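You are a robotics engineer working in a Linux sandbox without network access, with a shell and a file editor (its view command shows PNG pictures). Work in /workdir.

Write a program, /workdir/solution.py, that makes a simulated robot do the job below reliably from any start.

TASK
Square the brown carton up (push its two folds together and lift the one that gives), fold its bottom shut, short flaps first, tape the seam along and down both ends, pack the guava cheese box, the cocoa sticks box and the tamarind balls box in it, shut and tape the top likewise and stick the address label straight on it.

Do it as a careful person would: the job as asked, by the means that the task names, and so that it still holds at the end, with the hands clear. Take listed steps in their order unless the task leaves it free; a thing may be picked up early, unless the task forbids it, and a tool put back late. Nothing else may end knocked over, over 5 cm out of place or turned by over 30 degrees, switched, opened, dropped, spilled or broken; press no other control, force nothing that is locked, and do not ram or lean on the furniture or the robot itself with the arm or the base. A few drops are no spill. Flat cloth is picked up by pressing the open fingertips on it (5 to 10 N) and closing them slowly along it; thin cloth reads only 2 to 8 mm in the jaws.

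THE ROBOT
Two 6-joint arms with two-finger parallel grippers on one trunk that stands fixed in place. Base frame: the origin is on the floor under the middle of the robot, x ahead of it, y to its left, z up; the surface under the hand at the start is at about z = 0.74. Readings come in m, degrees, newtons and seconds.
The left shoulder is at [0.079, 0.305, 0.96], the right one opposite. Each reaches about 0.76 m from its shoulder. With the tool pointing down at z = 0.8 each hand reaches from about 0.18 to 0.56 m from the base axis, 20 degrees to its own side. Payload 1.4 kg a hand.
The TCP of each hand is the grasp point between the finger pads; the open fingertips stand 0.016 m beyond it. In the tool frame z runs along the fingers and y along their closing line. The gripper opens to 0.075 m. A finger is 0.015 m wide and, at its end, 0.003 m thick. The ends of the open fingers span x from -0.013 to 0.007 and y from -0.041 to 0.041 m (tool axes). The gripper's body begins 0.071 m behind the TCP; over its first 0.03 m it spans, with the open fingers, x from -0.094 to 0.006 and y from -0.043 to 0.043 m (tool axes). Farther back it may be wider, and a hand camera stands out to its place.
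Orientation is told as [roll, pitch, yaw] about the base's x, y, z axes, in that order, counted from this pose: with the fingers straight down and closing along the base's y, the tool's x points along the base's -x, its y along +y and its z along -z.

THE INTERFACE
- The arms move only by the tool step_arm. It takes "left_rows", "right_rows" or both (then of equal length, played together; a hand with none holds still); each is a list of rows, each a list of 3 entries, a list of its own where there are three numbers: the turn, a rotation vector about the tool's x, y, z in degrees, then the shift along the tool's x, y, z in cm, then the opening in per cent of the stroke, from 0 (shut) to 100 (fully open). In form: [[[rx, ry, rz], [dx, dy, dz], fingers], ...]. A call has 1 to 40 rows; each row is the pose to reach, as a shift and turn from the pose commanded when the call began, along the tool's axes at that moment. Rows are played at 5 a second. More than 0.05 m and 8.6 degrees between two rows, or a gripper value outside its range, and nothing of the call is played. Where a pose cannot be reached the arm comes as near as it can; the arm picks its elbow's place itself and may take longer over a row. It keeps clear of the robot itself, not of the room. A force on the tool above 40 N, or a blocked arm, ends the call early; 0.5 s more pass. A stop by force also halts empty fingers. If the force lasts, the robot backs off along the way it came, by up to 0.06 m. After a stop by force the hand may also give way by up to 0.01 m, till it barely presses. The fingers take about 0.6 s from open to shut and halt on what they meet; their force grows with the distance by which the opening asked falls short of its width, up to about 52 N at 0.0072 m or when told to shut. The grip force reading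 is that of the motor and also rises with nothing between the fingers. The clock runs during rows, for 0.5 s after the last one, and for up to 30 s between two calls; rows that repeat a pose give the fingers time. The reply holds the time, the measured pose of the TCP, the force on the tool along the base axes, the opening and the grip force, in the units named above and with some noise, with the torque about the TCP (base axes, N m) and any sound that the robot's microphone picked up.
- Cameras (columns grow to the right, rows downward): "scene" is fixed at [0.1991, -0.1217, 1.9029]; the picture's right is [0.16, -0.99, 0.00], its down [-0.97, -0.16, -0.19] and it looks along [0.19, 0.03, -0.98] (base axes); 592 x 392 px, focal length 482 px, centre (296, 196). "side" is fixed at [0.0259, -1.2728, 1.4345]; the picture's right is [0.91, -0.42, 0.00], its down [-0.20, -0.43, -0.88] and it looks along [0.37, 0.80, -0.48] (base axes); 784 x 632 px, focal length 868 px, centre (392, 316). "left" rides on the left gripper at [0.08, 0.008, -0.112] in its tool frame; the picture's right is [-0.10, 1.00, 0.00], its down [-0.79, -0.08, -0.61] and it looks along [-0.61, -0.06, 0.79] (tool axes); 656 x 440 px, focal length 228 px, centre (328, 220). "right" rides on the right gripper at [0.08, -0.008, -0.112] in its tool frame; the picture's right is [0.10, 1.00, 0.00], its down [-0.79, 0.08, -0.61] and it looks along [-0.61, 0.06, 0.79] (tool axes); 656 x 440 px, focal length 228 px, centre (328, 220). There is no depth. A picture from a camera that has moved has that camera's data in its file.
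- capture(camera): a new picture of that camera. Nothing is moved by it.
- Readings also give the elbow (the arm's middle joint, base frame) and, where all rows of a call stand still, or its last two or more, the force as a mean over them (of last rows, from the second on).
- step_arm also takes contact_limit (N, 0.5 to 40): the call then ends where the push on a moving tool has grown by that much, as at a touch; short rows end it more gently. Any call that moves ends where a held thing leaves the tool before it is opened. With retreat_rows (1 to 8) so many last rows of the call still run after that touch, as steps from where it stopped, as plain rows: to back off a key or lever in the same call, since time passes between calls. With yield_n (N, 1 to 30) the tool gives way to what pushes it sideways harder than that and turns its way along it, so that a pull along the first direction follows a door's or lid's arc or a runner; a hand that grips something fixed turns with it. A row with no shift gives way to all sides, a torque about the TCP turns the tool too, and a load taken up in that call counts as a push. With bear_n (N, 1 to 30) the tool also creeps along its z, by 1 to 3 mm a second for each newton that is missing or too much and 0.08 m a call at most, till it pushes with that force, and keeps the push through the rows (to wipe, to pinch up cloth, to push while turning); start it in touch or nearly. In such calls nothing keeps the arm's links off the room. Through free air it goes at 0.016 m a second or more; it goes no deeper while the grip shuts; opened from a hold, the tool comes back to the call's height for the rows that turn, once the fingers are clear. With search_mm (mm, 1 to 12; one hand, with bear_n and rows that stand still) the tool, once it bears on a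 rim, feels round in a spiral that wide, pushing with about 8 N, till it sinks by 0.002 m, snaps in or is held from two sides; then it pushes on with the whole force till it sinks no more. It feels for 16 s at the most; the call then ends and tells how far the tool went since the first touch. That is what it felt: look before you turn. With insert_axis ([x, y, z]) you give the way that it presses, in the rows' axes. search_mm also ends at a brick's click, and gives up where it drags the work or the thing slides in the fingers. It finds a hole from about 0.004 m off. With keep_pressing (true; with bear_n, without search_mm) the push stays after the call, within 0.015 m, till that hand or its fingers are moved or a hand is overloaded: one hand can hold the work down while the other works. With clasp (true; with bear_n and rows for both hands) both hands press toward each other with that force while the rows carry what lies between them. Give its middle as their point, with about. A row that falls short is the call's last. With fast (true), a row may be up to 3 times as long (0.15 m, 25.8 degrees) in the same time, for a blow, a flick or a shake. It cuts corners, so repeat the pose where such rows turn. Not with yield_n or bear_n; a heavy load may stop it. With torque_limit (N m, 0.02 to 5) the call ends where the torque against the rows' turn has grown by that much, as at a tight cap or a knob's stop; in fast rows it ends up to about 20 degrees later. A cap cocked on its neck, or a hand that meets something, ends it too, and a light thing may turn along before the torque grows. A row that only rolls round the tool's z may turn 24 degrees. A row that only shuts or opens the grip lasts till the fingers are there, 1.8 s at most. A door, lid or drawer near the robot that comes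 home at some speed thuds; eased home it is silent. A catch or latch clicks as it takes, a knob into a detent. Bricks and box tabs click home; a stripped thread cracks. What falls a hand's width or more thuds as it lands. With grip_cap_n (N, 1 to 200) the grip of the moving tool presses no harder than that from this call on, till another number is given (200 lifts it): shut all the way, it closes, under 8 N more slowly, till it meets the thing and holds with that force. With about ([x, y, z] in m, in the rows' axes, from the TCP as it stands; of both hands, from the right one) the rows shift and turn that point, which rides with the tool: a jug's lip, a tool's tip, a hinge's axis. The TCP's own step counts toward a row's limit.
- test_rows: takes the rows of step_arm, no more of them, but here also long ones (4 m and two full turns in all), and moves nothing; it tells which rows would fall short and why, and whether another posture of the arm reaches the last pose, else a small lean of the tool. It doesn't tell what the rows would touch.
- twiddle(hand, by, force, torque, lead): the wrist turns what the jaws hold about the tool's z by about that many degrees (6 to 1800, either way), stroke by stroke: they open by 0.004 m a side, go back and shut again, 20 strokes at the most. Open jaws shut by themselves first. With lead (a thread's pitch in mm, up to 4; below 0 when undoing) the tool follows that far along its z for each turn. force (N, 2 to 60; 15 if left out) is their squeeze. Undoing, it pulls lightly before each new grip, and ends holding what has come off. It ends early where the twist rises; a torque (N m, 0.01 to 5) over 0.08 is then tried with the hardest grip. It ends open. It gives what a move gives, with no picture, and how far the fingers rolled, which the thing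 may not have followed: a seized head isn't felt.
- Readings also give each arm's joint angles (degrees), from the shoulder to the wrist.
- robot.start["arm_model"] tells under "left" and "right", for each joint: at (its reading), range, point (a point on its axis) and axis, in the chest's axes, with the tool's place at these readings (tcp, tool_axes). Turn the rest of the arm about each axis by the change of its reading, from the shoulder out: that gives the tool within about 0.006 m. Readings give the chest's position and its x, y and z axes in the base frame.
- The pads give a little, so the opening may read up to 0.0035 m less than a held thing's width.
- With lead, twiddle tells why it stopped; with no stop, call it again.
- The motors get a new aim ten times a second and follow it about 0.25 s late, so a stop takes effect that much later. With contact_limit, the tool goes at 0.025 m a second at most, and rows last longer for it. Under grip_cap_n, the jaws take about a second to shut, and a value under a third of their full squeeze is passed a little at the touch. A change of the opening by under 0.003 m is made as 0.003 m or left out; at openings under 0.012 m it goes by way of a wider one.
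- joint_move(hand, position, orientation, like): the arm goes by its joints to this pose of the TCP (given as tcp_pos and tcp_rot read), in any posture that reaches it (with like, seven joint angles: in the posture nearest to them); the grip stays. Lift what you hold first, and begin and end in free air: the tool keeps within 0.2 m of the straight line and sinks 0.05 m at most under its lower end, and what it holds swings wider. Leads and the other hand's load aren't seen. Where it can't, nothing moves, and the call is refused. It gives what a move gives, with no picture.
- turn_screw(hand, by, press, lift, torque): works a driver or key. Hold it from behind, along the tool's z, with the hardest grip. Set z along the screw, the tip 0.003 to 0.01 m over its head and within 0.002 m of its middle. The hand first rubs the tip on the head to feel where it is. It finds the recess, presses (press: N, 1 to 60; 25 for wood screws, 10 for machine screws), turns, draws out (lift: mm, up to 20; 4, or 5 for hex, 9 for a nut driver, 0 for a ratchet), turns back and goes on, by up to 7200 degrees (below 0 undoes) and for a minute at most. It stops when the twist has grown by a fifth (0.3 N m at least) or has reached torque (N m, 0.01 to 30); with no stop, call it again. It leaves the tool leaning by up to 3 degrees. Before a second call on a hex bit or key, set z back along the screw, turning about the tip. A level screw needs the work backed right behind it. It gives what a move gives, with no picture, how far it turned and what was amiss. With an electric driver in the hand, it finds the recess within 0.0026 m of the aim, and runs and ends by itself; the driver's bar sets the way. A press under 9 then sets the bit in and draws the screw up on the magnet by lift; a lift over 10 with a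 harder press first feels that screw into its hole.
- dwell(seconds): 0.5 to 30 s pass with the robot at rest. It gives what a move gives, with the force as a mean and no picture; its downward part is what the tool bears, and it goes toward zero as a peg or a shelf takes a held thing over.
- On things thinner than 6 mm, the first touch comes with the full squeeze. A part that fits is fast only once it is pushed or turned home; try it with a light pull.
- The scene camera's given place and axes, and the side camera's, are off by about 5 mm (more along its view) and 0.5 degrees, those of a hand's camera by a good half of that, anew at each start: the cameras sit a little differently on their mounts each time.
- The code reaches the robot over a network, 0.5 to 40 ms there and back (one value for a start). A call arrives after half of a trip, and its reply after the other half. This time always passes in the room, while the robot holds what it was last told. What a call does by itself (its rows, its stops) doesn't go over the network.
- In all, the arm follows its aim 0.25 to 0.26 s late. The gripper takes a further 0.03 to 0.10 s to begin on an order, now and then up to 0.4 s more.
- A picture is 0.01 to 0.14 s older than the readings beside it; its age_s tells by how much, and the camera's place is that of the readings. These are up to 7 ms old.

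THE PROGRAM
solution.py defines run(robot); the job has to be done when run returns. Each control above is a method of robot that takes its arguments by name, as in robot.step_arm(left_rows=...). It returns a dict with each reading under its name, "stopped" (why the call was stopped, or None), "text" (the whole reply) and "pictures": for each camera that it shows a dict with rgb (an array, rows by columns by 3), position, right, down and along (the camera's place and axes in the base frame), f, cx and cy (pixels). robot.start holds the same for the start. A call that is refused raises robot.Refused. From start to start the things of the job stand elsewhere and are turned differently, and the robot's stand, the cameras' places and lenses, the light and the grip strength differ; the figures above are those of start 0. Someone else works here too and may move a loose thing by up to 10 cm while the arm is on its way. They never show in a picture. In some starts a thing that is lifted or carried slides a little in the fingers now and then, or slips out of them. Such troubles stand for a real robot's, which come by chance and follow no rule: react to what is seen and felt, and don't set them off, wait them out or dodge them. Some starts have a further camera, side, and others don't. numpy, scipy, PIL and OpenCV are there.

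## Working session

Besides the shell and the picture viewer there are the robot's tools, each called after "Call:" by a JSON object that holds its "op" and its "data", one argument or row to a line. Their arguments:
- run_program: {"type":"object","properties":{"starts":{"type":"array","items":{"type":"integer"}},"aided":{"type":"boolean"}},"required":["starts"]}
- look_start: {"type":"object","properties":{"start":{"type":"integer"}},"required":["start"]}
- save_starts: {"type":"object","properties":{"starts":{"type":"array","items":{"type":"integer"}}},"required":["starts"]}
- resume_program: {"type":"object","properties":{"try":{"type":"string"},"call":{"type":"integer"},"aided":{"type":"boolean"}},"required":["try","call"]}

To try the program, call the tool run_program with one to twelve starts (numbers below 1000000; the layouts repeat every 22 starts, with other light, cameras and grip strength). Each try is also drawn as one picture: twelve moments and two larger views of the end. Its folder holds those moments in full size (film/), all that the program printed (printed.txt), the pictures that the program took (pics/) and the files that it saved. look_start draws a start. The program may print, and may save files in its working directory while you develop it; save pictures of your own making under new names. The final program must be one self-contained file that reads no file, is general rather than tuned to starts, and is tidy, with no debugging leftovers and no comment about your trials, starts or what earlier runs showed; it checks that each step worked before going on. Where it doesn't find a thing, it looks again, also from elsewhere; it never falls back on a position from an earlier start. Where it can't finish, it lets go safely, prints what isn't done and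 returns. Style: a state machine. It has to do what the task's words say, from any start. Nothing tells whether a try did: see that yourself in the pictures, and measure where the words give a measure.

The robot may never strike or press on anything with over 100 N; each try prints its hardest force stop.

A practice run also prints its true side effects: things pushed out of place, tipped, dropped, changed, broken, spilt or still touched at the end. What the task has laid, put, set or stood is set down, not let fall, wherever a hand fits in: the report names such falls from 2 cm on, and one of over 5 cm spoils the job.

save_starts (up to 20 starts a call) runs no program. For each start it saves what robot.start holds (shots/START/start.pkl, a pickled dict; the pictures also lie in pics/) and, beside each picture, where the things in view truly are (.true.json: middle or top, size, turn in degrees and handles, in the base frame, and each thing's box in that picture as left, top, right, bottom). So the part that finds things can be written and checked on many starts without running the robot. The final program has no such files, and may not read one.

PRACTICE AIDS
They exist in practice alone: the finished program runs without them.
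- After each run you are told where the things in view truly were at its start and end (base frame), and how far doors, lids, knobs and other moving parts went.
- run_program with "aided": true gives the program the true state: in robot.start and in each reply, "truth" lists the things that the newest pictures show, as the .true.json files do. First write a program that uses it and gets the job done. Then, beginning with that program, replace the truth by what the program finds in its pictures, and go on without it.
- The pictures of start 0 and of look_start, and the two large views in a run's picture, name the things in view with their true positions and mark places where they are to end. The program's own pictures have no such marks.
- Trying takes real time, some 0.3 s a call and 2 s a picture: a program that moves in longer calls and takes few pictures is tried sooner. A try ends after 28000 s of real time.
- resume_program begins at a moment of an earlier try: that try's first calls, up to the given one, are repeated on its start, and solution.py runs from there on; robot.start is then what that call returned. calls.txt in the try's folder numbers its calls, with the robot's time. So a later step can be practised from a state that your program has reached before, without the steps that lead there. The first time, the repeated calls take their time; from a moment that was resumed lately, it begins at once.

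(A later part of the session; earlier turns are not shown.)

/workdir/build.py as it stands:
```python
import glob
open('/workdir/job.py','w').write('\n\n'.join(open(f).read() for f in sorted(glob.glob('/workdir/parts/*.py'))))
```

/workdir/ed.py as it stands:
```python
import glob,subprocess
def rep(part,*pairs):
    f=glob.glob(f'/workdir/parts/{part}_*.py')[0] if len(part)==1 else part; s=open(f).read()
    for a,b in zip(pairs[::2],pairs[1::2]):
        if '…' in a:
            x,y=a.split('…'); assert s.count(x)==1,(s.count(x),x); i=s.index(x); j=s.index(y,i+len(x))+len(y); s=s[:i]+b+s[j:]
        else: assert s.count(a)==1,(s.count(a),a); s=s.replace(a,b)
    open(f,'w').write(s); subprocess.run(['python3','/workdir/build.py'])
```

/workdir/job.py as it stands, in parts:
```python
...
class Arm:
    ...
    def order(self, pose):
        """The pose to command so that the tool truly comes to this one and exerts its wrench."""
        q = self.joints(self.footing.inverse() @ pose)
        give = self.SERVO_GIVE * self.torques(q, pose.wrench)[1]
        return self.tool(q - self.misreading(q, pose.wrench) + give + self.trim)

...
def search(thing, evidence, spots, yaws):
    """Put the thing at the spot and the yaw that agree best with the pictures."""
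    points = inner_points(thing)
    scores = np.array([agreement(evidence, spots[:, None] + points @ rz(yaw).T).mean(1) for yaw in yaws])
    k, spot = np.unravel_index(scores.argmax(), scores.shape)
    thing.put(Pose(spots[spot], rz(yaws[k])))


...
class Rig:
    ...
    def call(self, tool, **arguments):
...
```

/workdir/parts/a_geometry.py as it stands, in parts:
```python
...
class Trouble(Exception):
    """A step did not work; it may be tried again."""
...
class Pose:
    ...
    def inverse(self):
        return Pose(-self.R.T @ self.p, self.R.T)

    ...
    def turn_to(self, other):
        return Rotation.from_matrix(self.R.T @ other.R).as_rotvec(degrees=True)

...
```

Call:
{"op": "run_program", "data": {
  "starts": [1,2,5,6,7,8],
  "aided": true
}}

```text
start 1: the program ran to its end; ended at 519 s after 307 calls; force stops 2, the hardest at 47 N; side effects: none; picture: runs/096_start1/film.png
truly, at the start (base frame, m): brown carton middle [0.296, -0.156, 0.742], turned -109.0 degrees; guava cheese box middle [0.278, 0.185, 0.756], turned 98.0 degrees; brown carton inside top [0.254, -0.142, 0.813], turned -109.0 degrees; cocoa sticks box middle [0.362, 0.065, 0.758], turned 5.0 degrees; tamarind balls box middle [0.2, 0.041, 0.759], turned -131.0 degrees; address label middle [0.421, 0.176, 0.815], turned -94.0 degrees; brown carton left wall middle [0.307, -0.123, 0.748], turned to 2.0 degrees (shut 90.0, open 0.0); brown carton left top flap middle [0.386, -0.149, 0.748], turned to 0.0 degrees (shut 90.0, open 0.0); brown carton left bottom flap middle [0.229, -0.096, 0.748], turned to 0.0 degrees (shut 90.0, open 0.0); brown carton front top flap middle [0.378, -0.183, 0.742], turned to 0.0 degrees (shut 90.0, open 0.0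); brown carton front bottom flap middle [0.214, -0.128, 0.742], turned to 0.0 degrees (shut 90.0, open 0.0); brown carton back wall middle [0.252, -0.289, 0.751], turned to 178.0 degrees (shut 90.0, open 0.0); brown carton back top flap middle [0.334, -0.316, 0.751], turned to 0.0 degrees (shut 90.0, open 0.0); brown carton back bottom flap middle [0.17, -0.261, 0.751], turned to 0.0 degrees (shut 90.0, open 0.0); brown carton right wall middle [0.241, -0.322, 0.744], turned to 2.0 degrees (shut 90.0, open 0.0); brown carton right top flap middle [0.319, -0.348, 0.744], turned to -0.0 degrees (shut 90.0, open 0.0)
truly, at the end (base frame, m): brown carton middle [0.385, -0.109, 0.861], turned -84.0 degrees; guava cheese box middle [0.278, 0.185, 0.756], turned 98.0 degrees; brown carton inside top [0.457, -0.102, 0.906], turned -84.0 degrees; cocoa sticks box middle [0.34, 0.301, 0.758], turned -60.0 degrees; tamarind balls box middle [0.2, 0.041, 0.759], turned -131.0 degrees; address label middle [0.421, 0.176, 0.815], turned -94.0 degrees; red tape gun middle [0.414, -0.645, 0.769], turned 87.0 degrees
truly, parts that move: brown carton left wall turns from 90 (shut) to 0 (open) degrees: 2 at the start, 2 to 135 on the way, 88.2 at the end; brown carton left top flap turns from 90 (shut) to 0 (open) degrees: 0 at the start, 0 to 0 on the way, -0 at the end; brown carton left bottom flap turns from 90 (shut) to 0 (open) degrees: 0 at the start, 0 to 92.6 on the way, 82.7 at the end; brown carton front top flap turns from 90 (shut) to 0 (open) degrees: 0 at the start, -6.3 to 1.5 on the way, 0.9 at the end; brown carton front bottom flap turns from 90 (shut) to 0 (open) degrees: 0 at the start, 0 to 24.5 on the way, 9.4 at the end; brown carton back wall turns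 from 90 (shut) to 0 (open) degrees: 178 at the start, 45 to 178 on the way, 91.8 at the end; brown carton back top flap turns from 90 (shut) to 0 (open) degrees: 0 at the start, 0 to 8.6 on the way, 0.8 at the end; brown carton back bottom flap turns from 90 (shut) to 0 (open) degrees: 0 at the start, -1.2 to 90.3 on the way, 35.9 at the end

start 2: the program ran to its end; ended at 1269 s after 747 calls; force stops 0; side effects: none; picture: runs/096_start2/film.png
truly, at the start (base frame, m): brown carton middle [0.399, -0.11, 0.742], turned -3.0 degrees; guava cheese box middle [0.344, 0.06, 0.756], turned 5.0 degrees; brown carton inside top [0.397, -0.154, 0.813], turned -3.0 degrees; cocoa sticks box middle [0.426, 0.144, 0.758], turned -18.0 degrees; tamarind balls box middle [0.479, 0.315, 0.759], turned 31.0 degrees; address label middle [0.589, 0.226, 0.815], turned -120.0 degrees; brown carton left bottom flap middle [0.359, -0.19, 0.748], turned to 0.0 degrees (shut 90.0, open 0.0); brown carton left wall middle [0.364, -0.107, 0.748], turned to 2.0 degrees (shut 90.0, open 0.0); brown carton front bottom flap middle [0.394, -0.196, 0.742], turned to 0.0 degrees (shut 90.0, open 0.0); brown carton left top flap middle [0.369, -0.025, 0.748], turned to 0.0 degrees (shut 90.0, open 0.0); brown carton front top flap middle [0.405, -0.023, 0.742], turned to 0.0 degrees (shut 90.0, open 0.0); brown carton back bottom flap middle [0.534, -0.204, 0.751], turned to 0.0 degrees (shut 90.0, open 0.0); brown carton back wall middle [0.539, -0.118, 0.751], turned to 178.0 degrees (shut 90.0, open 0.0); brown carton back top flap middle [0.544, -0.032, 0.751], turned to 0.0 degrees (shut 90.0, open 0.0); brown carton right top flap middle [0.579, -0.038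, 0.744], turned to -0.0 degrees (shut 90.0, open 0.0); label feeder middle [0.622, 0.207, 0.777], turned -120.0 degrees
truly, at the end (base frame, m): brown carton middle [0.347, -0.102, 0.792], turned 91.0 degrees; guava cheese box middle [0.409, -0.158, 0.763], turned 178.0 degrees; brown carton inside top [0.419, -0.1, 0.748], turned 91.0 degrees; cocoa sticks box middle [0.417, -0.041, 0.765], turned 4.0 degrees; tamarind balls box middle [0.398, -0.099, 0.762], turned 2.0 degrees; address label middle [0.383, -0.102, 0.845], turned -178.0 degrees; red tape gun middle [0.549, -0.467, 0.769], turned 9.0 degrees
truly, parts that move: brown carton left bottom flap turns from 90 (shut) to 0 (open) degrees: 0 at the start, 0 to 93.5 on the way, 89.7 at the end; brown carton left wall turns from 90 (shut) to 0 (open) degrees: 2 at the start, 2 to 135 on the way, 89.8 at the end; brown carton front bottom flap turns from 90 (shut) to 0 (open) degrees: 0 at the start, -1.9 to 90.4 on the way, 90 at the end; brown carton left top flap turns from 90 (shut) to 0 (open) degrees: 0 at the start, 0 to 95.1 on the way, 90 at the end; brown carton front top flap turns from 90 (shut) to 0 (open) degrees: 0 at the start, -3.9 to 90.3 on the way, 90.3 at the end; brown carton back bottom flap turns from 90 (shut) to 0 (open) degrees: 0 at the start, -12.2 to 90.3 on the way, 90 at the end; brown carton back wall turns from 90 (shut) to 0 (open) degrees: 178 at the start, 45 to 178 on the way, 90.2 at the end; brown carton back top flap turns from 90 (shut) to 0 (open) degrees: 0 at the start, -1.9 to 90.3 on the way, 90.2 at the end

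start 5: the program ran to its end; ended at 992 s after 574 calls; force stops 1, the hardest at 47 N; side effects: parcel front top is still touched; picture: runs/096_start5/film.png
truly, at the start (base frame, m): brown carton middle [0.435, -0.235, 0.742], turned -100.0 degrees; guava cheese box middle [0.403, 0.15, 0.756], turned -50.0 degrees; brown carton inside top [0.391, -0.227, 0.813], turned -100.0 degrees; cocoa sticks box middle [0.559, 0.014, 0.758], turned 168.0 degrees; tamarind balls box middle [0.393, 0.037, 0.759], turned 136.0 degrees; address label middle [0.562, 0.139, 0.815], turned -94.0 degrees; brown carton left bottom flap middle [0.361, -0.185, 0.748], turned to 0.0 degrees (shut 90.0, open 0.0); brown carton front bottom flap middle [0.35, -0.219, 0.742], turned to 0.0 degrees (shut 90.0, open 0.0); brown carton left wall middle [0.442, -0.2, 0.748], turned to 2.0 degrees (shut 90.0, open 0.0); brown carton back bottom flap middle [0.325, -0.357, 0.751], turned to 0.0 degrees (shut 90.0, open 0.0); brown carton left top flap middle [0.523, -0.215, 0.748], turned to 0.0 degrees (shut 90.0, open 0.0); brown carton back wall middle [0.41, -0.372, 0.751], turned to 178.0 degrees (shut 90.0, open 0.0); brown carton front top flap middle [0.52, -0.25, 0.742], turned to 0.0 degrees (shut 90.0, open 0.0); brown carton right bottom flap middle [0.322, -0.392, 0.744], turned to -0.0 degrees (shut 90.0, open 0.0); brown carton right wall middle [0.404, -0.407, 0.744], turned to 2.0 degrees (shut 90.0, open 0.0); brown carton back top flap middle [0.495, -0.388, 0.751], turned to 0.0 degrees (shut 90.0, open 0.0)
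truly, at the end (base frame, m): brown carton middle [0.347, -0.124, 0.792], turned 97.0 degrees; cocoa sticks box middle [0.415, -0.115, 0.761], turned -173.0 degrees; address label middle [0.562, 0.139, 0.815], turned -94.0 degrees; brown carton right top flap middle [0.41, -0.045, 0.839], turned to 90.0 degrees (shut 90.0, open 0.0); brown carton front top flap middle [0.382, -0.12, 0.843], turned to 90.3 degrees (shut 90.0, open 0.0); brown carton back top flap middle [0.471, -0.11, 0.873], turned to 31.9 degrees (shut 90.0, open 0.0); brown carton right wall middle [0.406, -0.01, 0.792], turned to 89.9 degrees (shut 90.0, open 0.0); brown carton back wall middle [0.49, -0.108, 0.792], turned to 90.1 degrees (shut 90.0, open 0.0); brown carton left top flap middle [0.426, -0.187, 0.839], turned to 90.0 degrees (shut 90.0, open 0.0); brown carton front bottom flap middle [0.382, -0.12, 0.742], turned to 90.0 degrees (shut 90.0, open 0.0); brown carton back bottom flap middle [0.454, -0.112, 0.742], turned to 90.0 degrees (shut 90.0, open 0.0); brown carton left wall middle [0.431, -0.222, 0.792], turned to 89.9 degrees (shut 90.0, open 0.0); label feeder middle [0.6, 0.136, 0.777], turned -94.0 degrees; leaflet middle [0.791, -0.19, 0.873], turned -92.0 degrees
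truly, parts that move: brown carton left bottom flap turns from 90 (shut) to 0 (open) degrees: 0 at the start, 0 to 92.8 on the way, 89.7 at the end; brown carton front bottom flap turns from 90 (shut) to 0 (open) degrees: 0 at the start, 0 to 90.4 on the way, 90 at the end; brown carton left wall turns from 90 (shut) to 0 (open) degrees: 2 at the start, 2 to 135 on the way, 89.9 at the end; brown carton back bottom flap turns from 90 (shut) to 0 (open) degrees: 0 at the start, -2.9 to 90.3 on the way, 90 at the end; brown carton left top flap turns from 90 (shut) to 0 (open) degrees: 0 at the start, 0 to 98.2 on the way, 90 at the end; brown carton back wall turns from 90 (shut) to 0 (open) degrees: 178 at the start, 45 to 178 on the way, 90.1 at the end; brown carton front top flap turns from 90 (shut) to 0 (open) degrees: 0 at the start, -3.4 to 90.3 on the way, 90.3 at the end; brown carton right bottom flap turns from 90 (shut) to 0 (open) degrees: -0 at the start, -0 to 98.4 on the way, 89.7 at the end

start 6: the program ran to its end; ended at 203 s after 99 calls; force stops 0; side effects: none; picture: runs/096_start6/film.png
truly, at the start (base frame, m): brown carton middle [0.443, -0.206, 0.742], turned -103.0 degrees; guava cheese box middle [0.438, 0.205, 0.756], turned 118.0 degrees; brown carton inside top [0.399, -0.196, 0.813], turned -103.0 degrees; cocoa sticks box middle [0.478, 0.018, 0.758], turned -13.0 degrees; tamarind balls box middle [0.35, 0.073, 0.759], turned -85.0 degrees; address label middle [0.54, 0.129, 0.815], turned -82.0 degrees; brown carton left bottom flap middle [0.37, -0.153, 0.748], turned to 0.0 degrees (shut 90.0, open 0.0); brown carton front bottom flap middle [0.359, -0.186, 0.742], turned to 0.0 degrees (shut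 90.0, open 0.0); brown carton left wall middle [0.451, -0.172, 0.748], turned to 2.0 degrees (shut 90.0, open 0.0); brown carton back bottom flap middle [0.327, -0.322, 0.751], turned to 0.0 degrees (shut 90.0, open 0.0); brown carton back wall middle [0.411, -0.342, 0.751], turned to 178.0 degrees (shut 90.0, open 0.0); brown carton right bottom flap middle [0.322, -0.357, 0.744], turned to -0.0 degrees (shut 90.0, open 0.0); brown carton left top flap middle [0.531, -0.19, 0.748], turned to 0.0 degrees (shut 90.0, open 0.0); brown carton front top flap middle [0.527, -0.225, 0.742], turned to 0.0 degrees (shut 90.0, open 0.0); brown carton right wall middle [0.403, -0.376, 0.744], turned to 2.0 degrees (shut 90.0, open 0.0); brown carton back top flap middle [0.495, -0.362, 0.751], turned to 0.0 degrees (shut 90.0, open 0.0)
truly, at the end (base frame, m): guava cheese box middle [0.438, 0.205, 0.756], turned 118.0 degrees; brown carton inside top [0.399, -0.196, 0.813], turned -103.0 degrees; cocoa sticks box middle [0.478, 0.018, 0.758], turned -13.0 degrees; tamarind balls box middle [0.35, 0.073, 0.759], turned -85.0 degrees; address label middle [0.54, 0.129, 0.815], turned -82.0 degrees; red tape gun middle [0.505, -0.584, 0.769], turned -8.0 degrees
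truly, parts that move: brown carton left bottom flap turns from 90 (shut) to 0 (open) degrees: 0 at the start, 0 to 0 on the way, 0 at the end; brown carton front bottom flap turns from 90 (shut) to 0 (open) degrees: 0 at the start, 0 to 0 on the way, 0 at the end; brown carton left wall turns from 90 (shut) to 0 (open) degrees: 2 at the start, 2 to 2 on the way, 2 at the end; brown carton back bottom flap turns from 90 (shut) to 0 (open) degrees: 0 at the start, 0 to 0 on the way, 0 at the end; brown carton back wall turns from 90 (shut) to 0 (open) degrees: 178 at the start, 178 to 178 on the way, 178 at the end; brown carton right bottom flap turns from 90 (shut) to 0 (open) degrees: -0 at the start, -0 to -0 on the way, -0 at the end; brown carton left top flap turns from 90 (shut) to 0 (open) degrees: 0 at the start, 0 to 0 on the way, 0 at the end; brown carton front top flap turns from 90 (shut) to 0 (open) degrees: 0 at the start, 0 to 0 on the way, 0 at the end

start 7: the program ran to its end; ended at 189 s after 108 calls; force stops 0; side effects: parcel tamarind is still touched; picture: runs/096_start7/film.png
truly, at the start (base frame, m): brown carton middle [0.358, -0.254, 0.742], turned -71.0 degrees; guava cheese box middle [0.328, 0.146, 0.756], turned 42.0 degrees; brown carton inside top [0.316, -0.268, 0.813], turned -71.0 degrees; cocoa sticks box middle [0.367, -0.074, 0.758], turned -3.0 degrees; tamarind balls box middle [0.31, 0.013, 0.759], turned 91.0 degrees; address label middle [0.493, 0.088, 0.815], turned -68.0 degrees; brown carton left bottom flap middle [0.268, -0.247, 0.748], turned to 0.0 degrees (shut 90.0, open 0.0); brown carton front bottom flap middle [0.276, -0.282, 0.742], turned to 0.0 degrees (shut 90.0, open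 0.0); brown carton left wall middle [0.346, -0.221, 0.748], turned to 2.0 degrees (shut 90.0, open 0.0); brown carton back bottom flap middle [0.321, -0.414, 0.751], turned to 0.0 degrees (shut 90.0, open 0.0); brown carton back wall middle [0.403, -0.386, 0.751], turned to 178.0 degrees (shut 90.0, open 0.0); brown carton right bottom flap middle [0.336, -0.446, 0.744], turned to -0.0 degrees (shut 90.0, open 0.0); brown carton left top flap middle [0.424, -0.194, 0.748], turned to 0.0 degrees (shut 90.0, open 0.0); label feeder middle [0.528, 0.102, 0.777], turned -68.0 degrees; brown carton front top flap middle [0.44, -0.226, 0.742], turned to 0.0 degrees (shut 90.0, open 0.0); brown carton right wall middle [0.414, -0.42, 0.744], turned to 2.0 degrees (shut 90.0, open 0.0)
truly, at the end (base frame, m): guava cheese box middle [0.328, 0.146, 0.756], turned 42.0 degrees; brown carton inside top [0.316, -0.268, 0.813], turned -71.0 degrees; cocoa sticks box middle [0.367, -0.074, 0.758], turned -3.0 degrees; tamarind balls box middle [0.224, 0.083, 0.793], turned 92.0 degrees; address label middle [0.493, 0.088, 0.815], turned -68.0 degrees; label feeder middle [0.528, 0.102, 0.777], turned -68.0 degrees; brown carton left wall middle [0.346, -0.221, 0.748], turned to 2.0 degrees (shut 90.0, open 0.0); brown carton left bottom flap middle [0.268, -0.247, 0.748], turned to 0.0 degrees (shut 90.0, open 0.0); brown carton left top flap middle [0.424, -0.194, 0.748], turned to 0.0 degrees (shut 90.0, open 0.0); brown carton front bottom flap middle [0.276, -0.282, 0.742], turned to 0.0 degrees (shut 90.0, open 0.0); brown carton front top flap middle [0.44, -0.226, 0.742], turned to 0.0 degrees (shut 90.0, open 0.0)
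truly, parts that move: brown carton left bottom flap turns from 90 (shut) to 0 (open) degrees: 0 at the start, 0 to 0 on the way, 0 at the end; brown carton front bottom flap turns from 90 (shut) to 0 (open) degrees: 0 at the start, 0 to 0 on the way, 0 at the end; brown carton left wall turns from 90 (shut) to 0 (open) degrees: 2 at the start, 2 to 2 on the way, 2 at the end; brown carton back bottom flap turns from 90 (shut) to 0 (open) degrees: 0 at the start, 0 to 0 on the way, 0 at the end; brown carton back wall turns from 90 (shut) to 0 (open) degrees: 178 at the start, 178 to 178 on the way, 178 at the end; brown carton right bottom flap turns from 90 (shut) to 0 (open) degrees: -0 at the start, -0 to -0 on the way, -0 at the end; brown carton left top flap turns from 90 (shut) to 0 (open) degrees: 0 at the start, 0 to 0 on the way, 0 at the end; brown carton front top flap turns from 90 (shut) to 0 (open) degrees: 0 at the start, 0 to 0 on the way, 0 at the end

start 8: the program ran to its end; ended at 984 s after 575 calls; force stops 0; side effects: parcel front top is still touched; picture: runs/096_start8/film.png
truly, at the start (base frame, m): brown carton middle [0.468, -0.128, 0.742], turned 7.0 degrees; guava cheese box middle [0.415, 0.228, 0.756], turned -167.0 degrees; brown carton inside top [0.473, -0.173, 0.813], turned 7.0 degrees; cocoa sticks box middle [0.42, 0.352, 0.758], turned 148.0 degrees; tamarind balls box middle [0.46, 0.125, 0.759], turned 89.0 degrees; address label middle [0.533, 0.213, 0.815], turned -94.0 degrees; brown carton left wall middle [0.433, -0.133, 0.748], turned to 2.0 degrees (shut 90.0, open 0.0); brown carton left top flap middle [0.423, -0.051, 0.748], turned to 0.0 degrees (shut 90.0, open 0.0); brown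 carton left bottom flap middle [0.443, -0.214, 0.748], turned to 0.0 degrees (shut 90.0, open 0.0); brown carton front top flap middle [0.457, -0.043, 0.742], turned to 0.0 degrees (shut 90.0, open 0.0); brown carton front bottom flap middle [0.478, -0.214, 0.742], turned to 0.0 degrees (shut 90.0, open 0.0); brown carton back wall middle [0.607, -0.111, 0.751], turned to 178.0 degrees (shut 90.0, open 0.0); brown carton back top flap middle [0.596, -0.026, 0.751], turned to 0.0 degrees (shut 90.0, open 0.0); brown carton back bottom flap middle [0.617, -0.197, 0.751], turned to 0.0 degrees (shut 90.0, open 0.0); brown carton right top flap middle [0.632, -0.025, 0.744], turned to -0.0 degrees (shut 90.0, open 0.0); brown carton right bottom flap middle [0.651, -0.189, 0.744], turned to -0.0 degrees (shut 90.0, open 0.0)
truly, at the end (base frame, m): brown carton middle [0.334, -0.116, 0.792], turned 99.0 degrees; brown carton inside top [0.405, -0.105, 0.748], turned 99.0 degrees; cocoa sticks box middle [0.403, -0.103, 0.762], turned -171.0 degrees; tamarind balls box middle [0.392, -0.165, 0.766], turned -173.0 degrees; address label middle [0.533, 0.213, 0.815], turned -94.0 degrees; brown carton right top flap middle [0.394, -0.034, 0.839], turned to 89.7 degrees (shut 90.0, open 0.0); brown carton front top flap middle [0.37, -0.11, 0.843], turned to 90.0 degrees (shut 90.0, open 0.0); brown carton back top flap middle [0.46, -0.095, 0.875], turned to 26.6 degrees (shut 90.0, open 0.0); brown carton right wall middle [0.388, 0.001, 0.792], turned to 89.5 degrees (shut 90.0, open 0.0); brown carton back wall middle [0.476, -0.092, 0.792], turned to 90.5 degrees (shut 90.0, open 0.0); brown carton left top flap middle [0.416, -0.174, 0.839], turned to 89.7 degrees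 (shut 90.0, open 0.0); brown carton back bottom flap middle [0.441, -0.098, 0.742], turned to 90.0 degrees (shut 90.0, open 0.0); brown carton left wall middle [0.422, -0.21, 0.792], turned to 89.5 degrees (shut 90.0, open 0.0); label feeder middle [0.571, 0.21, 0.777], turned -94.0 degrees; leaflet middle [0.858, -0.06, 0.873], turned -83.0 degrees
truly, parts that move: brown carton left wall turns from 90 (shut) to 0 (open) degrees: 2 at the start, 2 to 135 on the way, 89.5 at the end; brown carton left top flap turns from 90 (shut) to 0 (open) degrees: 0 at the start, 0 to 98.5 on the way, 89.7 at the end; brown carton left bottom flap turns from 90 (shut) to 0 (open) degrees: 0 at the start, 0 to 94.7 on the way, 89.7 at the end; brown carton front top flap turns from 90 (shut) to 0 (open) degrees: 0 at the start, -3.5 to 90.1 on the way, 90 at the end; brown carton front bottom flap turns from 90 (shut) to 0 (open) degrees: 0 at the start, -1.5 to 90.4 on the way, 90 at the end; brown carton back wall turns from 90 (shut) to 0 (open) degrees: 178 at the start, 45 to 178 on the way, 90.5 at the end; brown carton back top flap turns from 90 (shut) to 0 (open) degrees: 0 at the start, -1.8 to 51.4 on the way, 26.6 at the end; brown carton back bottom flap turns from 90 (shut) to 0 (open) degrees: 0 at the start, -2 to 90.3 on the way, 90 at the end
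```

```bash
cd /workdir; S=1 N=14 ./G; S=5 N=12 ./G;  S=6 N=12 ./G; S=7 N=12 ./G; S=8 N=12 ./G; S=2 I="again|TROUB|heard|LOST|roll|one" ./G
```

```text
== runs/096_start1
 [289] stopped in row 3 (right hand): the force on the tool passed its limit at 47 N (the readings are from after the stop); the commanded pose is now the measured one
While drawing the right hand back: a move was stopped: stopped in row 3 (right hand): the force on the tool passed its limit at 47 N (the readings are from after the stop); the commanded pose is now t
[291] t=501 tape the bottom
 [292] stopped in row 15 (right hand): the held thing left the tool; the commanded pose is now the measured one
 TROUBLE: a move was stopped: stopped in row 15 (right hand): the held thing left the tool; the commanded pose is now the measured one ['tape:1948', 'take:1236', 'approach:1215', 'travel:1028', 'move:
 [296] peek trouble None -84.0 w_ b _ _ 87 _ top _ _ 0 _ l err [1 0 0] F [0 -0 -1] r err [0 0 0] F [1 -3 2]
While trying to tape the bottom: a move was stopped: stopped in row 15 (right hand): the held thing left the tool; the commanded pose is now the measured one.
[299] t=510 tape the bottom
 [303] tape .82 [.401 -.648] 87.1 | [.414 -.645 87]
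 again: the tape gun has moved
[303] t=516 tape the bottom
 TROUBLE: there is no way to move the tape gun ['tape:1947', 'move_gun:1652', 'slide_gun:1339', 'choose:1130']
 [307] peek trouble None -84.0 w_ b _ _ _ _ top _ _ _ _ l err [1 0 0] F [0 0 -0] r err [-1 -2 1] F [-2 3 1]
[307] t=516 end, real 609 cpu 55
== runs/096_start5
[523] t=905 fold the top shut
 [530] brown .67 [.426 -.103] -88.8 | [.428 -.106 .792] 92.0 w89.9 b 90 90 90 90 top 86 48 86 32
 [535] stopped in row 21 (right hand): the force on the tool passed its limit at 47 N (the readings are from after the stop); the commanded pose is now the measured one
 TROUBLE: a move was stopped: stopped in row 21 (right hand): the force on the tool passed its limit at 47 N (the readings are from after the stop); the commanded pose is now the measured one ['fold_f
 [539] peek trouble [.43 -.106 .792] 98.0 w89.9 b 90 90 90 90 top 88 66 88 32 l err [8 4 1] F [-0 0 1] r err [-0 -1 -2] F [2 -2 6]
While trying to fold the top shut: a move was stopped: stopped in row 21 (right hand): the force on the tool passed its limit at 47 N (the readings are from after the stop); the commanded pose is now 
[548] t=952 fold the top shut
 [555] brown .69 [.424 -.113] -85.5 | [.424 -.115 .792] 96.0 w89.9 b 90 90 90 90 top 86 48 86 32
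 [566] brown .74 [.418 -.116] -83.2 | [.419 -.116 .792] 97.0 w89.9 b _ 90 90 90 top 90 90 90 32
 TROUBLE: the left hand missed the flap ['fold_flaps:1874', 'fold_long_flaps:1926', 'pinch:1247']
 [574] peek trouble [.419 -.116 .792] 97.0 w89.9 b _ 90 90 90 top 90 90 90 32 l err [1 -1 2] F [-1 -0 1] r err [8 1 2] F [2 0 17]
[574] t=992 end, real 1124 cpu 85
== runs/096_start6
[65] t=138 make room
 [69] tamar LOST .57 [.358 .075] -84.4 | [.35 .073 -85]
 [78] tamar LOST .63 [.358 .075] -84.4 | [.35 .073 -85]
 TROUBLE: the tamarind balls box is not to be seen ['make_room:1636', 'set_aside:2000', 'carry_box:1313', 'take:1236', 'approach:1216', 'find:1207']
 [82] peek trouble None -103.0 w_ b _ _ _ _ top _ _ _ _ l err [-1 -0 -1] F [3 2 1] r err [-0 -1 -2] F [-2 1 -4]
While trying to make room: the tamarind balls box is not to be seen.
[82] t=170 make room
 [86] tamar LOST .54 [.358 .075] -84.4 | [.35 .073 -85]
 [95] tamar LOST .63 [.358 .075] -84.4 | [.35 .073 -85]
 TROUBLE: the tamarind balls box is not to be seen ['make_room:1636', 'set_aside:2000', 'carry_box:1313', 'take:1236', 'approach:1216', 'find:1207']
 [99] peek trouble None -103.0 w_ b _ _ _ _ top _ _ _ _ l err [-1 -1 -1] F [-2 -1 -2] r err [1 -2 -1] F [0 1 -4]
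[99] t=202 end, real 231 cpu 42
== runs/096_start7
[71] t=141 make room
 [75] tamar .74 [.317 .006] 90.0 | [.309 .013 91]
 [81] right hand out of reach, approached as far as the arm can: row 4 (row 4: the arm would meet the robot's body; short by .006 m and .0 degrees)
 TROUBLE: a move was stopped: out of reach ['make_room:1636', 'set_aside:2000', 'carry_box:1316', 'put_down:1287', 'travel:1028', 'move:995', 'stepwise:62', 'move_together:990', 'play:978']
 [85] peek trouble None None w2.0 b 0 0 _ _ top 0 0 _ _ l err [1 -1 -0] F [1 0 1] r err [0 0 0] F [-3 -7 -1]
While trying to make room: a move was stopped: out of reach.
[94] t=172 make room
 [98] tamar .75 [.318 .005] 89.9 | [.31 .012 91]
 [104] right hand out of reach, approached as far as the arm can: row 4 (row 4: the arm would meet the robot's body; short by .005 m and .0 degrees)
 TROUBLE: a move was stopped: out of reach ['make_room:1636', 'set_aside:2000', 'carry_box:1316', 'put_down:1287', 'travel:1028', 'move:995', 'stepwise:62', 'move_together:990', 'play:978']
 [108] peek trouble None None w2.0 b 0 0 _ _ top 0 0 _ _ l err [1 -1 -0] F [1 0 -0] r err [0 0 0] F [-1 -5 -1]
[108] t=189 end, real 229 cpu 33
== runs/096_start8
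[517] t=889 fold the top shut
 [524] brown .67 [.429 -.104] -88.2 | [.419 -.104 .792] 92.0 w89.5 b _ _ 90 90 top 87 48 86 30
 [535] brown .59 [.425 -.103] -85.4 | [.413 -.104 .792] 95.0 w89.5 b _ _ 90 90 top 90 89 90 30
 TROUBLE: the left hand missed the flap ['fold_flaps:1874', 'fold_long_flaps:1926', 'pinch:1247']
 [543] peek trouble [.413 -.104 .792] 95.0 w89.5 b _ _ 90 90 top 90 89 90 30 l err [1 0 1] F [-2 0 -2] r err [14 0 3] F [3 1 5]
While trying to fold the top shut: the left hand missed the flap.
[549] t=944 fold the top shut
 [556] brown .56 [.423 -.103] -85.7 | [.413 -.104 .792] 95.0 w89.5 b _ _ 90 90 top 87 48 86 27
 [567] brown .66 [.416 -.104] -82.0 | [.405 -.104 .792] 99.0 w89.5 b _ _ 90 90 top 90 90 90 27
 TROUBLE: the left hand missed the flap ['fold_flaps:1874', 'fold_long_flaps:1926', 'pinch:1247']
 [575] peek trouble [.405 -.104 .792] 99.0 w89.5 b _ _ 90 90 top 90 90 90 27 l err [-1 0 3] F [-4 1 0] r err [15 1 2] F [2 1 6]
[575] t=984 end, real 1180 cpu 98
== runs/096_start2
 again: the tape gun has been slid aside
 [360] roll [-0 1 0] 3 of 3 open .0218
 [376] roll [-0 1 -1] 6 of 6 open .0218
 [396] roll [-0 1 -2] 6 of 6 open .0218
 [408] roll [-0 1 -2] 3 of 3 open .0218
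 [413] heard: snap
 again: the cocoa sticks box has been brought within reach
 again: the tamarind balls box has been brought within reach
 [631] roll [-0 0 0] 3 of 3 open .0218
 [647] roll [-0 0 -1] 6 of 6 open .0218
 [667] roll [-0 0 -3] 6 of 6 open .0218
 [679] roll [-0 3 -3] 3 of 3 open .0218
 [684] heard: snap
 again: the tape gun has been slid back
Done.
```

```bash
cd /workdir && for s in 1 5 8; do S=$s N=400 W=260 ./G | grep -B7 -m1 TROUBLE; done; ./M 096_1:p 096_5:p 096_8:p; ls runs/096_start{1,5,8}/im/*p.png
```

```text
 [210] brown .88 [.411 -.114] -90.1 | [.418 -.114 .862] -90.0 w87.3 b 92 0 92 0 top 0 2 _ 0
 [232] brown .72 [.472 -.105] -73.1 | [.483 -.106 .861] -73.0 w88.0 b 84 10 88 44 top -0 -1 _ _
 shape .78 [.472 -.105] -73 87 88 43 88 45 -3 -2 -0 2
[232] t=398 tape the bottom
 [236] tape .78 [.324 -.551] 28.2 | [.337 -.551 28]
 [246] brown .57 [.472 -.107] -73.0 | [.483 -.106 .861] -73.0 w88.0 b 84 10 88 44 top -0 _ _ _
 [267] roll [-1 4 0] 0 of 3 open .0218
 TROUBLE: the tape did not take ['tape:1960', 'roll:55', 'roll:1482']
[460] t=791 pack the third box
 [466] cocoa .90 [.327 .083] -30.2 | [.329 .081 150]
 [474] brown .89 [.428 -.106] -90.0 | [.427 -.108 .792] 90.0 w89.9 b 90 90 90 _ top 1 -1 7 1
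[479] t=826 fold the top shut
 [486] brown .83 [.427 -.107] -90.5 | [.427 -.108 .792] 90.0 w89.9 b 90 _ 90 90 top 1 -1 7 1
 [497] brown .85 [.429 -.107] -89.8 | [.427 -.108 .792] 90.0 w_ b 90 90 90 90 top 91 -1 92 1
 [510] stopped in row 6 (left hand): the held thing left the tool; the commanded pose is now the measured one
 TROUBLE: a move was stopped: stopped in row 6 (left hand): the held thing left the tool; the commanded pose is now the measured one ['fold_flaps:1874', 'fold_long_flaps:1935', 'move:995', 'stepwise:62', 'move_together:990', 'play:978']
[454] t=776 pack the third box
 [460] cocoa .81 [.368 .1] 59.6 | [.358 .102 -120]
 [468] brown .87 [.427 -.11] -91.2 | [.417 -.108 .792] 90.0 w89.5 b 90 90 90 _ top 1 -1 8 1
[473] t=810 fold the top shut
 [480] brown .82 [.426 -.109] -91.4 | [.417 -.108 .792] 90.0 w89.5 b 90 _ 90 90 top 1 -1 8 1
 [491] brown .84 [.429 -.105] -90.2 | [.417 -.105 .792] 90.0 w_ b 90 90 90 90 top 92 -1 92 1
 [504] stopped in row 6 (left hand): the held thing left the tool; the commanded pose is now the measured one
 TROUBLE: a move was stopped: stopped in row 6 (left hand): the held thing left the tool; the commanded pose is now the measured one ['fold_flaps:1874', 'fold_long_flaps:1935', 'move:995', 'stepwise:62', 'move_together:990', 'play:978']
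runs/096_start1/im/0271p.png
runs/096_start1/im/0296p.png
runs/096_start1/im/0307p.png
runs/096_start5/im/0514p.png
runs/096_start5/im/0539p.png
runs/096_start5/im/0574p.png
runs/096_start8/im/0508p.png
runs/096_start8/im/0543p.png
runs/096_start8/im/0575p.png
```

```bash
cd /workdir && S=1 N=400 W=200 ./G | head -40 | tail -36; grep -n "def fold_long_flaps" job.py
```

```text
[47] t=88 lay out the work
[47] t=88 make room
 [52] cocoa .92 [.352 .067] 4.8 | [.362 .065 5]
 [65] cocoa .90 [.33 .301] -60.0 | [.34 .301 -60]
 [69] tape .52 [.362 -.514] 27.3 | [.376 -.514 27]
 [79] tape .57 [.325 -.552] 27.9 | [.337 -.551 28]
 again: the tape gun has been slid aside
[79] t=145 make room
[79] t=145 slide the flat carton into reach
 [85] brown .82 [.264 -.222] -108.6 | [.274 -.222 .746] -109.0 w2.0 b 0 0 _ 0 top 0 0 -0 0
 [93] brown .97 [.352 -.204] -105.8 | [.363 -.206 .746] -106.0 w2.0 b 0 0 _ 0 top 0 0 -0 0
 [97] brown .96 [.352 -.205] -106.2 | [.363 -.206 .746] -106.0 w2.0 b 0 0 -0 0 top 0 0 _ _
 [103] brown .96 [.351 -.232] -93.5 | [.361 -.232 .746] -93.0 w2.0 b 0 -0 -0 0 top 0 0 _ _
 [107] brown .96 [.351 -.231] -93.4 | [.361 -.232 .746] -93.0 w2.0 b 0 -0 -0 0 top 0 0 _ 0
 [114] brown .96 [.402 -.185] -96.7 | [.412 -.186 .746] -97.0 w2.0 b 0 0 _ 0 top 0 0 -0 0
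[114] t=189 square the carton up
 [121] brown .97 [.402 -.186] -96.5 | [.412 -.186 .746] -97.0 w2.0 b 0 0 -0 _ top 0 0 -0 _
 [145] brown .82 [.408 -.127] -96.5 | [.417 -.127 .813] -96.0 w83.9 b 0 0 -0 0 top 0 _ -0 0
 shape .88 [.408 -.127] -96 84 2 0 -0 1 1 -1 -2 1
 [152] brown .88 [.408 -.126] -95.9 | [.417 -.127 .813] -96.0 w83.9 b 0 0 -0 _ top 0 0 -0 0
 [173] brown .65 [.408 -.12] -96.2 | [.418 -.12 .813] -96.0 w89.2 b 0 0 -0 0 top 0 _ -0 0
 shape .83 [.408 -.12] -96 90 3 1 -1 4 -1 -1 -0 1
[173] t=292 stand it on its top
 [178] brown .92 [.407 -.116] -96.6 | [.418 -.12 .813] -96.0 w89.2 b 0 0 -0 0 top 0 _ _ 0
 [192] brown .65 [.409 -.116] -89.7 | [.419 -.114 .861] -90.0 w87.2 b 0 0 -0 1 top 0 2 0 _
 shape .78 [.409 -.113] -89 86 0 3 1 2 0 2 -1 2
[192] t=326 fold the bottom shut
 [199] brown .81 [.408 -.114] -90.6 | [.418 -.114 .861] -90.0 w87.2 b 0 0 -0 1 top 0 _ 0 _
 [210] brown .88 [.411 -.114] -90.1 | [.418 -.114 .862] -90.0 w87.3 b 92 0 92 0 top 0 2 _ 0
 [232] brown .72 [.472 -.105] -73.1 | [.483 -.106 .861] -73.0 w88.0 b 84 10 88 44 top -0 -1 _ _
 shape .78 [.472 -.105] -73 87 88 43 88 45 -3 -2 -0 2
[232] t=398 tape the bottom
 [236] tape .78 [.324 -.551] 28.2 | [.337 -.551 28]
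 [246] brown .57 [.472 -.107] -73.0 | [.483 -.106 .861] -73.0 w88.0 b 84 10 88 44 top -0 _ _ _
 [267] roll [-1 4 0] 0 of 3 open .0218
 TROUBLE: the tape did not take ['tape:1960', 'roll:55', 'roll:1482']
1896:    def fold_long_flaps(self):
```

```bash
cd /workdir && python3 - <<'E'
from ed import rep
rep('f','''        """Run paths of one true pose and one opening a row; a stop on the way is trouble."""…raise Trouble(f'a move was stopped: {stop}')
''','''        """Run paths of one true pose and one opening a row.

        A stop on the way is trouble, unless it only tells that something has left open jaws.
        """
        done = 0
        while done < len(next(iter(paths.values()))):
            rows, last = {}, {}
            for arm, path in paths.items():
                poses, openings = zip(*path[done:done + 40])
                orders = [arm.order(pose) for pose in poses]
                last[arm], arm.jaws = (poses[-1], orders[-1]), openings[-1]
                rows[f'{arm.name}_rows'] = [
                    [arm.sent.turn_to(order).tolist(), (100 * (arm.sent.inverse() @ order.p)).tolist(),
                     100 * float(jaws) / FULL_OPENING] for order, jaws in zip(orders, openings)]
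            reply = self.call('step_arm', **rows, **options)
            stop = reply['stopped'] or ('out of reach' if 'out of reach' in reply['text'] else '')
            for arm in paths:
                arm.goal, arm.sent = (arm.pose, arm.reading) if stop else last[arm]
                arm.in_step &= not stop
            emptied = re.search(r'row (\\d+) \\((\\w+) hand\\): the held thing left', stop)
            if stop and not (emptied and getattr(self, emptied[2]).jaws):
                raise Trouble(f'a move was stopped: {stop}')
            done += int(emptied[1]) if stop else 40
''')
E
head -20 parts/a_geometry.py
```

```text
"""Make up a brown carton, pack three boxes in it, tape it shut and label it.

The job is a state machine (class Job). Things are found by fitting their outlines to the
pictures; the same fit calibrates the arms and the cameras. Lengths are in metres, angles in
degrees and forces in newtons.
"""
import collections
import copy
import functools
import heapq
import itertools
import math

import cv2
import numpy as np
from scipy.spatial.transform import Rotation

TABLE = 0.74
UP = np.array([0.0, 0.0, 1.0])
TIP = np.array([0.0, 0.0, 0.016])
```

```bash
cd /workdir && python3 - <<'E'
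from ed import rep
rep('a',"import math\n","import math\nimport re\n")
E
grep -n "emptied" job.py; STEP="fold_long_flaps:3" CAMS="left scene" ./R 096_start1 192 "" "tape the bottom"
```

```text
982:            emptied = re.search(r'row (\d+) \((\w+) hand\): the held thing left', stop)
983:            if stop and not (emptied and getattr(self, emptied[2]).jaws):
985:            done += int(emptied[1]) if stop else 40
/workdir/runs/096_start1/st/192.pkl
```

Call:
{"op": "resume_program", "data": {
  "try": "096_start1",
  "call": 192,
  "aided": true
}}

```text
start 1: the program ran to its end; ended at 401 s after 63 calls; force stops 0; side effects: none; picture: runs/097_start1/film.png
truly, at the start (base frame, m): brown carton middle [0.296, -0.156, 0.742], turned -109.0 degrees; guava cheese box middle [0.278, 0.185, 0.756], turned 98.0 degrees; brown carton inside top [0.254, -0.142, 0.813], turned -109.0 degrees; cocoa sticks box middle [0.362, 0.065, 0.758], turned 5.0 degrees; tamarind balls box middle [0.2, 0.041, 0.759], turned -131.0 degrees; address label middle [0.421, 0.176, 0.815], turned -94.0 degrees; brown carton left wall middle [0.307, -0.123, 0.748], turned to 2.0 degrees (shut 90.0, open 0.0); brown carton left top flap middle [0.386, -0.149, 0.748], turned to 0.0 degrees (shut 90.0, open 0.0); brown carton left bottom flap middle [0.229, -0.096, 0.748], turned to 0.0 degrees (shut 90.0, open 0.0); brown carton front top flap middle [0.378, -0.183, 0.742], turned to 0.0 degrees (shut 90.0, open 0.0); brown carton front bottom flap middle [0.214, -0.128, 0.742], turned to 0.0 degrees (shut 90.0, open 0.0); brown carton back wall middle [0.252, -0.289, 0.751], turned to 178.0 degrees (shut 90.0, open 0.0); brown carton back top flap middle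 [0.334, -0.316, 0.751], turned to 0.0 degrees (shut 90.0, open 0.0); brown carton back bottom flap middle [0.17, -0.261, 0.751], turned to 0.0 degrees (shut 90.0, open 0.0); brown carton right wall middle [0.241, -0.322, 0.744], turned to 2.0 degrees (shut 90.0, open 0.0); brown carton right top flap middle [0.319, -0.348, 0.744], turned to -0.0 degrees (shut 90.0, open 0.0)
truly, at the end (base frame, m): brown carton middle [0.412, -0.129, 0.861], turned -74.0 degrees; guava cheese box middle [0.278, 0.185, 0.756], turned 98.0 degrees; brown carton inside top [0.481, -0.11, 0.906], turned -74.0 degrees; cocoa sticks box middle [0.34, 0.301, 0.758], turned -60.0 degrees; tamarind balls box middle [0.2, 0.041, 0.759], turned -131.0 degrees; address label middle [0.421, 0.176, 0.815], turned -94.0 degrees; brown carton front bottom flap middle [0.418, -0.128, 0.947], turned to 10.1 degrees (shut 90.0, open 0.0); brown carton left bottom flap middle [0.461, -0.044, 0.912], turned to 84.2 degrees (shut 90.0, open 0.0); brown carton left wall middle [0.453, -0.009, 0.861], turned to 88.0 degrees (shut 90.0, open 0.0); brown carton back bottom flap middle [0.527, -0.102, 0.938], turned to 44.3 degrees (shut 90.0, open 0.0); brown carton right bottom flap middle [0.502, -0.18, 0.909], turned to 88.1 degrees (shut 90.0, open 0.0); brown carton right wall middle [0.511, -0.215, 0.861], turned to 88.0 degrees (shut 90.0, open 0.0); brown carton back wall middle [0.551, -0.095, 0.861], turned to 92.0 degrees (shut 90.0, open 0.0); brown carton left top flap middle [0.453, -0.009, 0.779], turned to 0.0 degrees (shut 90.0, open 0.0); brown carton front top flap middle [0.411, -0.129, 0.775], turned to -1.3 degrees (shut 90.0, open 0.0); label feeder middle [0.459, 0.174, 0.777],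 turned -94.0 degrees
truly, parts that move: brown carton left wall turns from 90 (shut) to 0 (open) degrees: 2 at the start, 2 to 135 on the way, 88 at the end; brown carton left top flap turns from 90 (shut) to 0 (open) degrees: 0 at the start, 0 to 0 on the way, 0 at the end; brown carton left bottom flap turns from 90 (shut) to 0 (open) degrees: 0 at the start, 0 to 93.8 on the way, 84.2 at the end; brown carton front top flap turns from 90 (shut) to 0 (open) degrees: 0 at the start, -5.3 to 2.2 on the way, -1.3 at the end; brown carton front bottom flap turns from 90 (shut) to 0 (open) degrees: 0 at the start, 0 to 24.4 on the way, 10.1 at the end; brown carton back wall turns from 90 (shut) to 0 (open) degrees: 178 at the start, 45 to 178 on the way, 92 at the end; brown carton back top flap turns from 90 (shut) to 0 (open) degrees: 0 at the start, 0 to 8.3 on the way, 1.5 at the end; brown carton back bottom flap turns from 90 (shut) to 0 (open) degrees: 0 at the start, -1.2 to 90.3 on the way, 44.3 at the end
```

```bash
cd /workdir && ./G | sed 's/fold_long_flaps//' ; ls runs/097_start1/im/*p.png | xargs -n1 basename | tr '\n' ' '
```

```text
== runs/097_start1
[192] t=327 fold the bottom shut
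 [199] brown .81 [.408 -.115] -90.1 | [.418 -.114 .861] -90.0 w87.2 b 0 0 -0 1 top 0 _ 0 _
 [210] brown .87 [.409 -.116] -90.4 | [.418 -.115 .862] -90.0 w87.3 b 93 0 93 0 top 0 2 _ 0
 [217] peek :1934/3 [.419 -.115 .862] -90.0 w87.7 b 94 0 93 10 top 0 2 _ 0 l err [1 -1 3] F [6 -2 4] r err [-2 1 -4] F [1 1 5]
 [220] peek :1934/6 [.42 -.115 .862] -90.0 w87.6 b 94 0 93 27 top 0 1 _ 1 l err [-0 -2 3] F [-5 5 6] r err [-0 1 -4] F [-1 3 4]
 [223] peek :1934/8 [.421 -.115 .862] -90.0 w87.6 b 94 0 93 39 top 0 -0 _ 2 l err [0 -2 4] F [1 1 10] r err [0 0 -4] F [-0 1 4]
 [226] peek :1935/2 [.421 -.116 .862] -90.0 w87.5 b 83 0 88 39 top 0 -0 _ 2 l err [0 -2 4] F [-0 4 9] r err [-1 1 -2] F [-1 -0 -2]
 [229] peek :1936/1 [.423 -.116 .862] -90.0 w87.2 b 84 0 89 48 top 0 -0 _ 4 l err [1 -3 3] F [-0 3 10] r err [-0 1 -2] F [1 -0 -2]
 [236] peek :1941/2 [.439 -.11 .861] -85.0 w89.4 b 84 24 84 27 top 0 2 0 _ l err [31 9 19] F [9 3 14] r err [-41 -6 -10] F [-12 -2 14]
 [239] peek :1942/3 [.444 -.109 .862] -84.0 w89.1 b 88 23 89 75 top 0 -1 _ 4 l err [27 8 -0] F [2 4 9] r err [-36 -5 -10] F [-9 -2 11]
 [242] peek :1942/4 [.45 -.109 .861] -84.0 w89.1 b 90 22 90 90 top 0 -5 _ 8 l err [11 2 -2] F [-1 1 10] r err [-31 -5 -10] F [-7 0 9]
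 [245] peek :1943/3 [.482 -.112 .862] -74.0 w88.0 b 84 10 88 44 top 0 -1 _ 2 l err [4 -0 1] F [-7 2 -1] r err [1 1 -1] F [5 2 1]
 [248] peek :1945/1 [.482 -.112 .862] -74.0 w88.0 b 84 10 88 44 top 0 -1 _ 2 l err [4 -0 -1] F [1 -1 -3] r err [0 -1 -1] F [-0 1 -3]
 [255] brown .75 [.471 -.11] -75.0 | [.482 -.112 .861] -74.0 w88.0 b 84 10 88 44 top 0 -1 _ _
 shape .77 [.472 -.111] -75 86 88 43 85 43 -2 -3 -1 3
[255] t=400 end, real 97 cpu 8
0217p.png 0220p.png 0223p.png 0226p.png 0229p.png 0236p.png 0239p.png 0242p.png 0245p.png 0248p.png 
```

```bash
cd /workdir && for r in 095_start3 095_start4 096_start2 096_start5 096_start8; do S=${r#*start} N=400 W=130 ./G ${r%_*} | grep -A3 "fold the bottom" | tail -3; done; ./M 097_1:229,236
```

```text
 [273] brown .90 [.428 -.112] -89.9 | [.429 -.115 .861] -90.0 w88.7 b 1 0 -0 1 top 0 1 -0 _
 [284] brown .78 [.429 -.11] -89.6 | [.429 -.113 .862] -89.0 w88.6 b 93 0 93 1 top 0 1 _ 0
 [306] brown .83 [.437 -.11] -87.2 | [.438 -.113 .861] -87.0 w89.4 b 87 50 87 46 top 0 2 -0 _
 [220] brown .82 [.425 -.114] -89.8 | [.42 -.117 .861] -89.0 w88.5 b 0 0 -0 -0 top 1 _ -0 _
 [231] brown .86 [.426 -.113] -89.1 | [.42 -.116 .862] -89.0 w88.4 b 93 0 93 -0 top 1 1 _ 0
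 [253] brown .79 [.435 -.111] -86.4 | [.429 -.113 .861] -86.0 w89.5 b 87 50 87 45 top 1 2 -0 _
 [300] brown .89 [.424 -.112] -89.0 | [.418 -.108 .861] -89.0 w86.6 b 0 1 -0 1 top 0 1 -0 _
 [311] brown .89 [.425 -.111] -89.7 | [.419 -.109 .862] -89.0 w87.2 b 92 -1 91 -1 top 0 1 _ 0
 [333] brown .86 [.429 -.106] -87.8 | [.424 -.107 .862] -87.0 w89.4 b 87 50 87 44 top 0 2 -0 0
 [191] brown .92 [.427 -.113] -88.6 | [.427 -.114 .861] -89.0 w89.2 b 0 0 -0 -0 top 0 1 -0 _
 [202] brown .80 [.427 -.112] -88.9 | [.427 -.113 .862] -89.0 w89.0 b 93 0 92 -0 top 0 1 _ 0
 [224] brown .79 [.433 -.11] -87.2 | [.432 -.113 .861] -87.0 w89.5 b 87 50 86 45 top 0 2 -0 _
 [187] brown .89 [.429 -.116] -89.9 | [.42 -.114 .861] -89.0 w84.3 b 0 0 -0 2 top 0 _ -0 0
 [198] brown .85 [.433 -.116] -89.9 | [.421 -.114 .862] -89.0 w87.3 b 92 -2 91 -2 top 0 1 _ 0
 [220] brown .88 [.437 -.11] -85.4 | [.427 -.115 .861] -84.0 w89.0 b 88 50 87 41 top 0 2 -0 _
```

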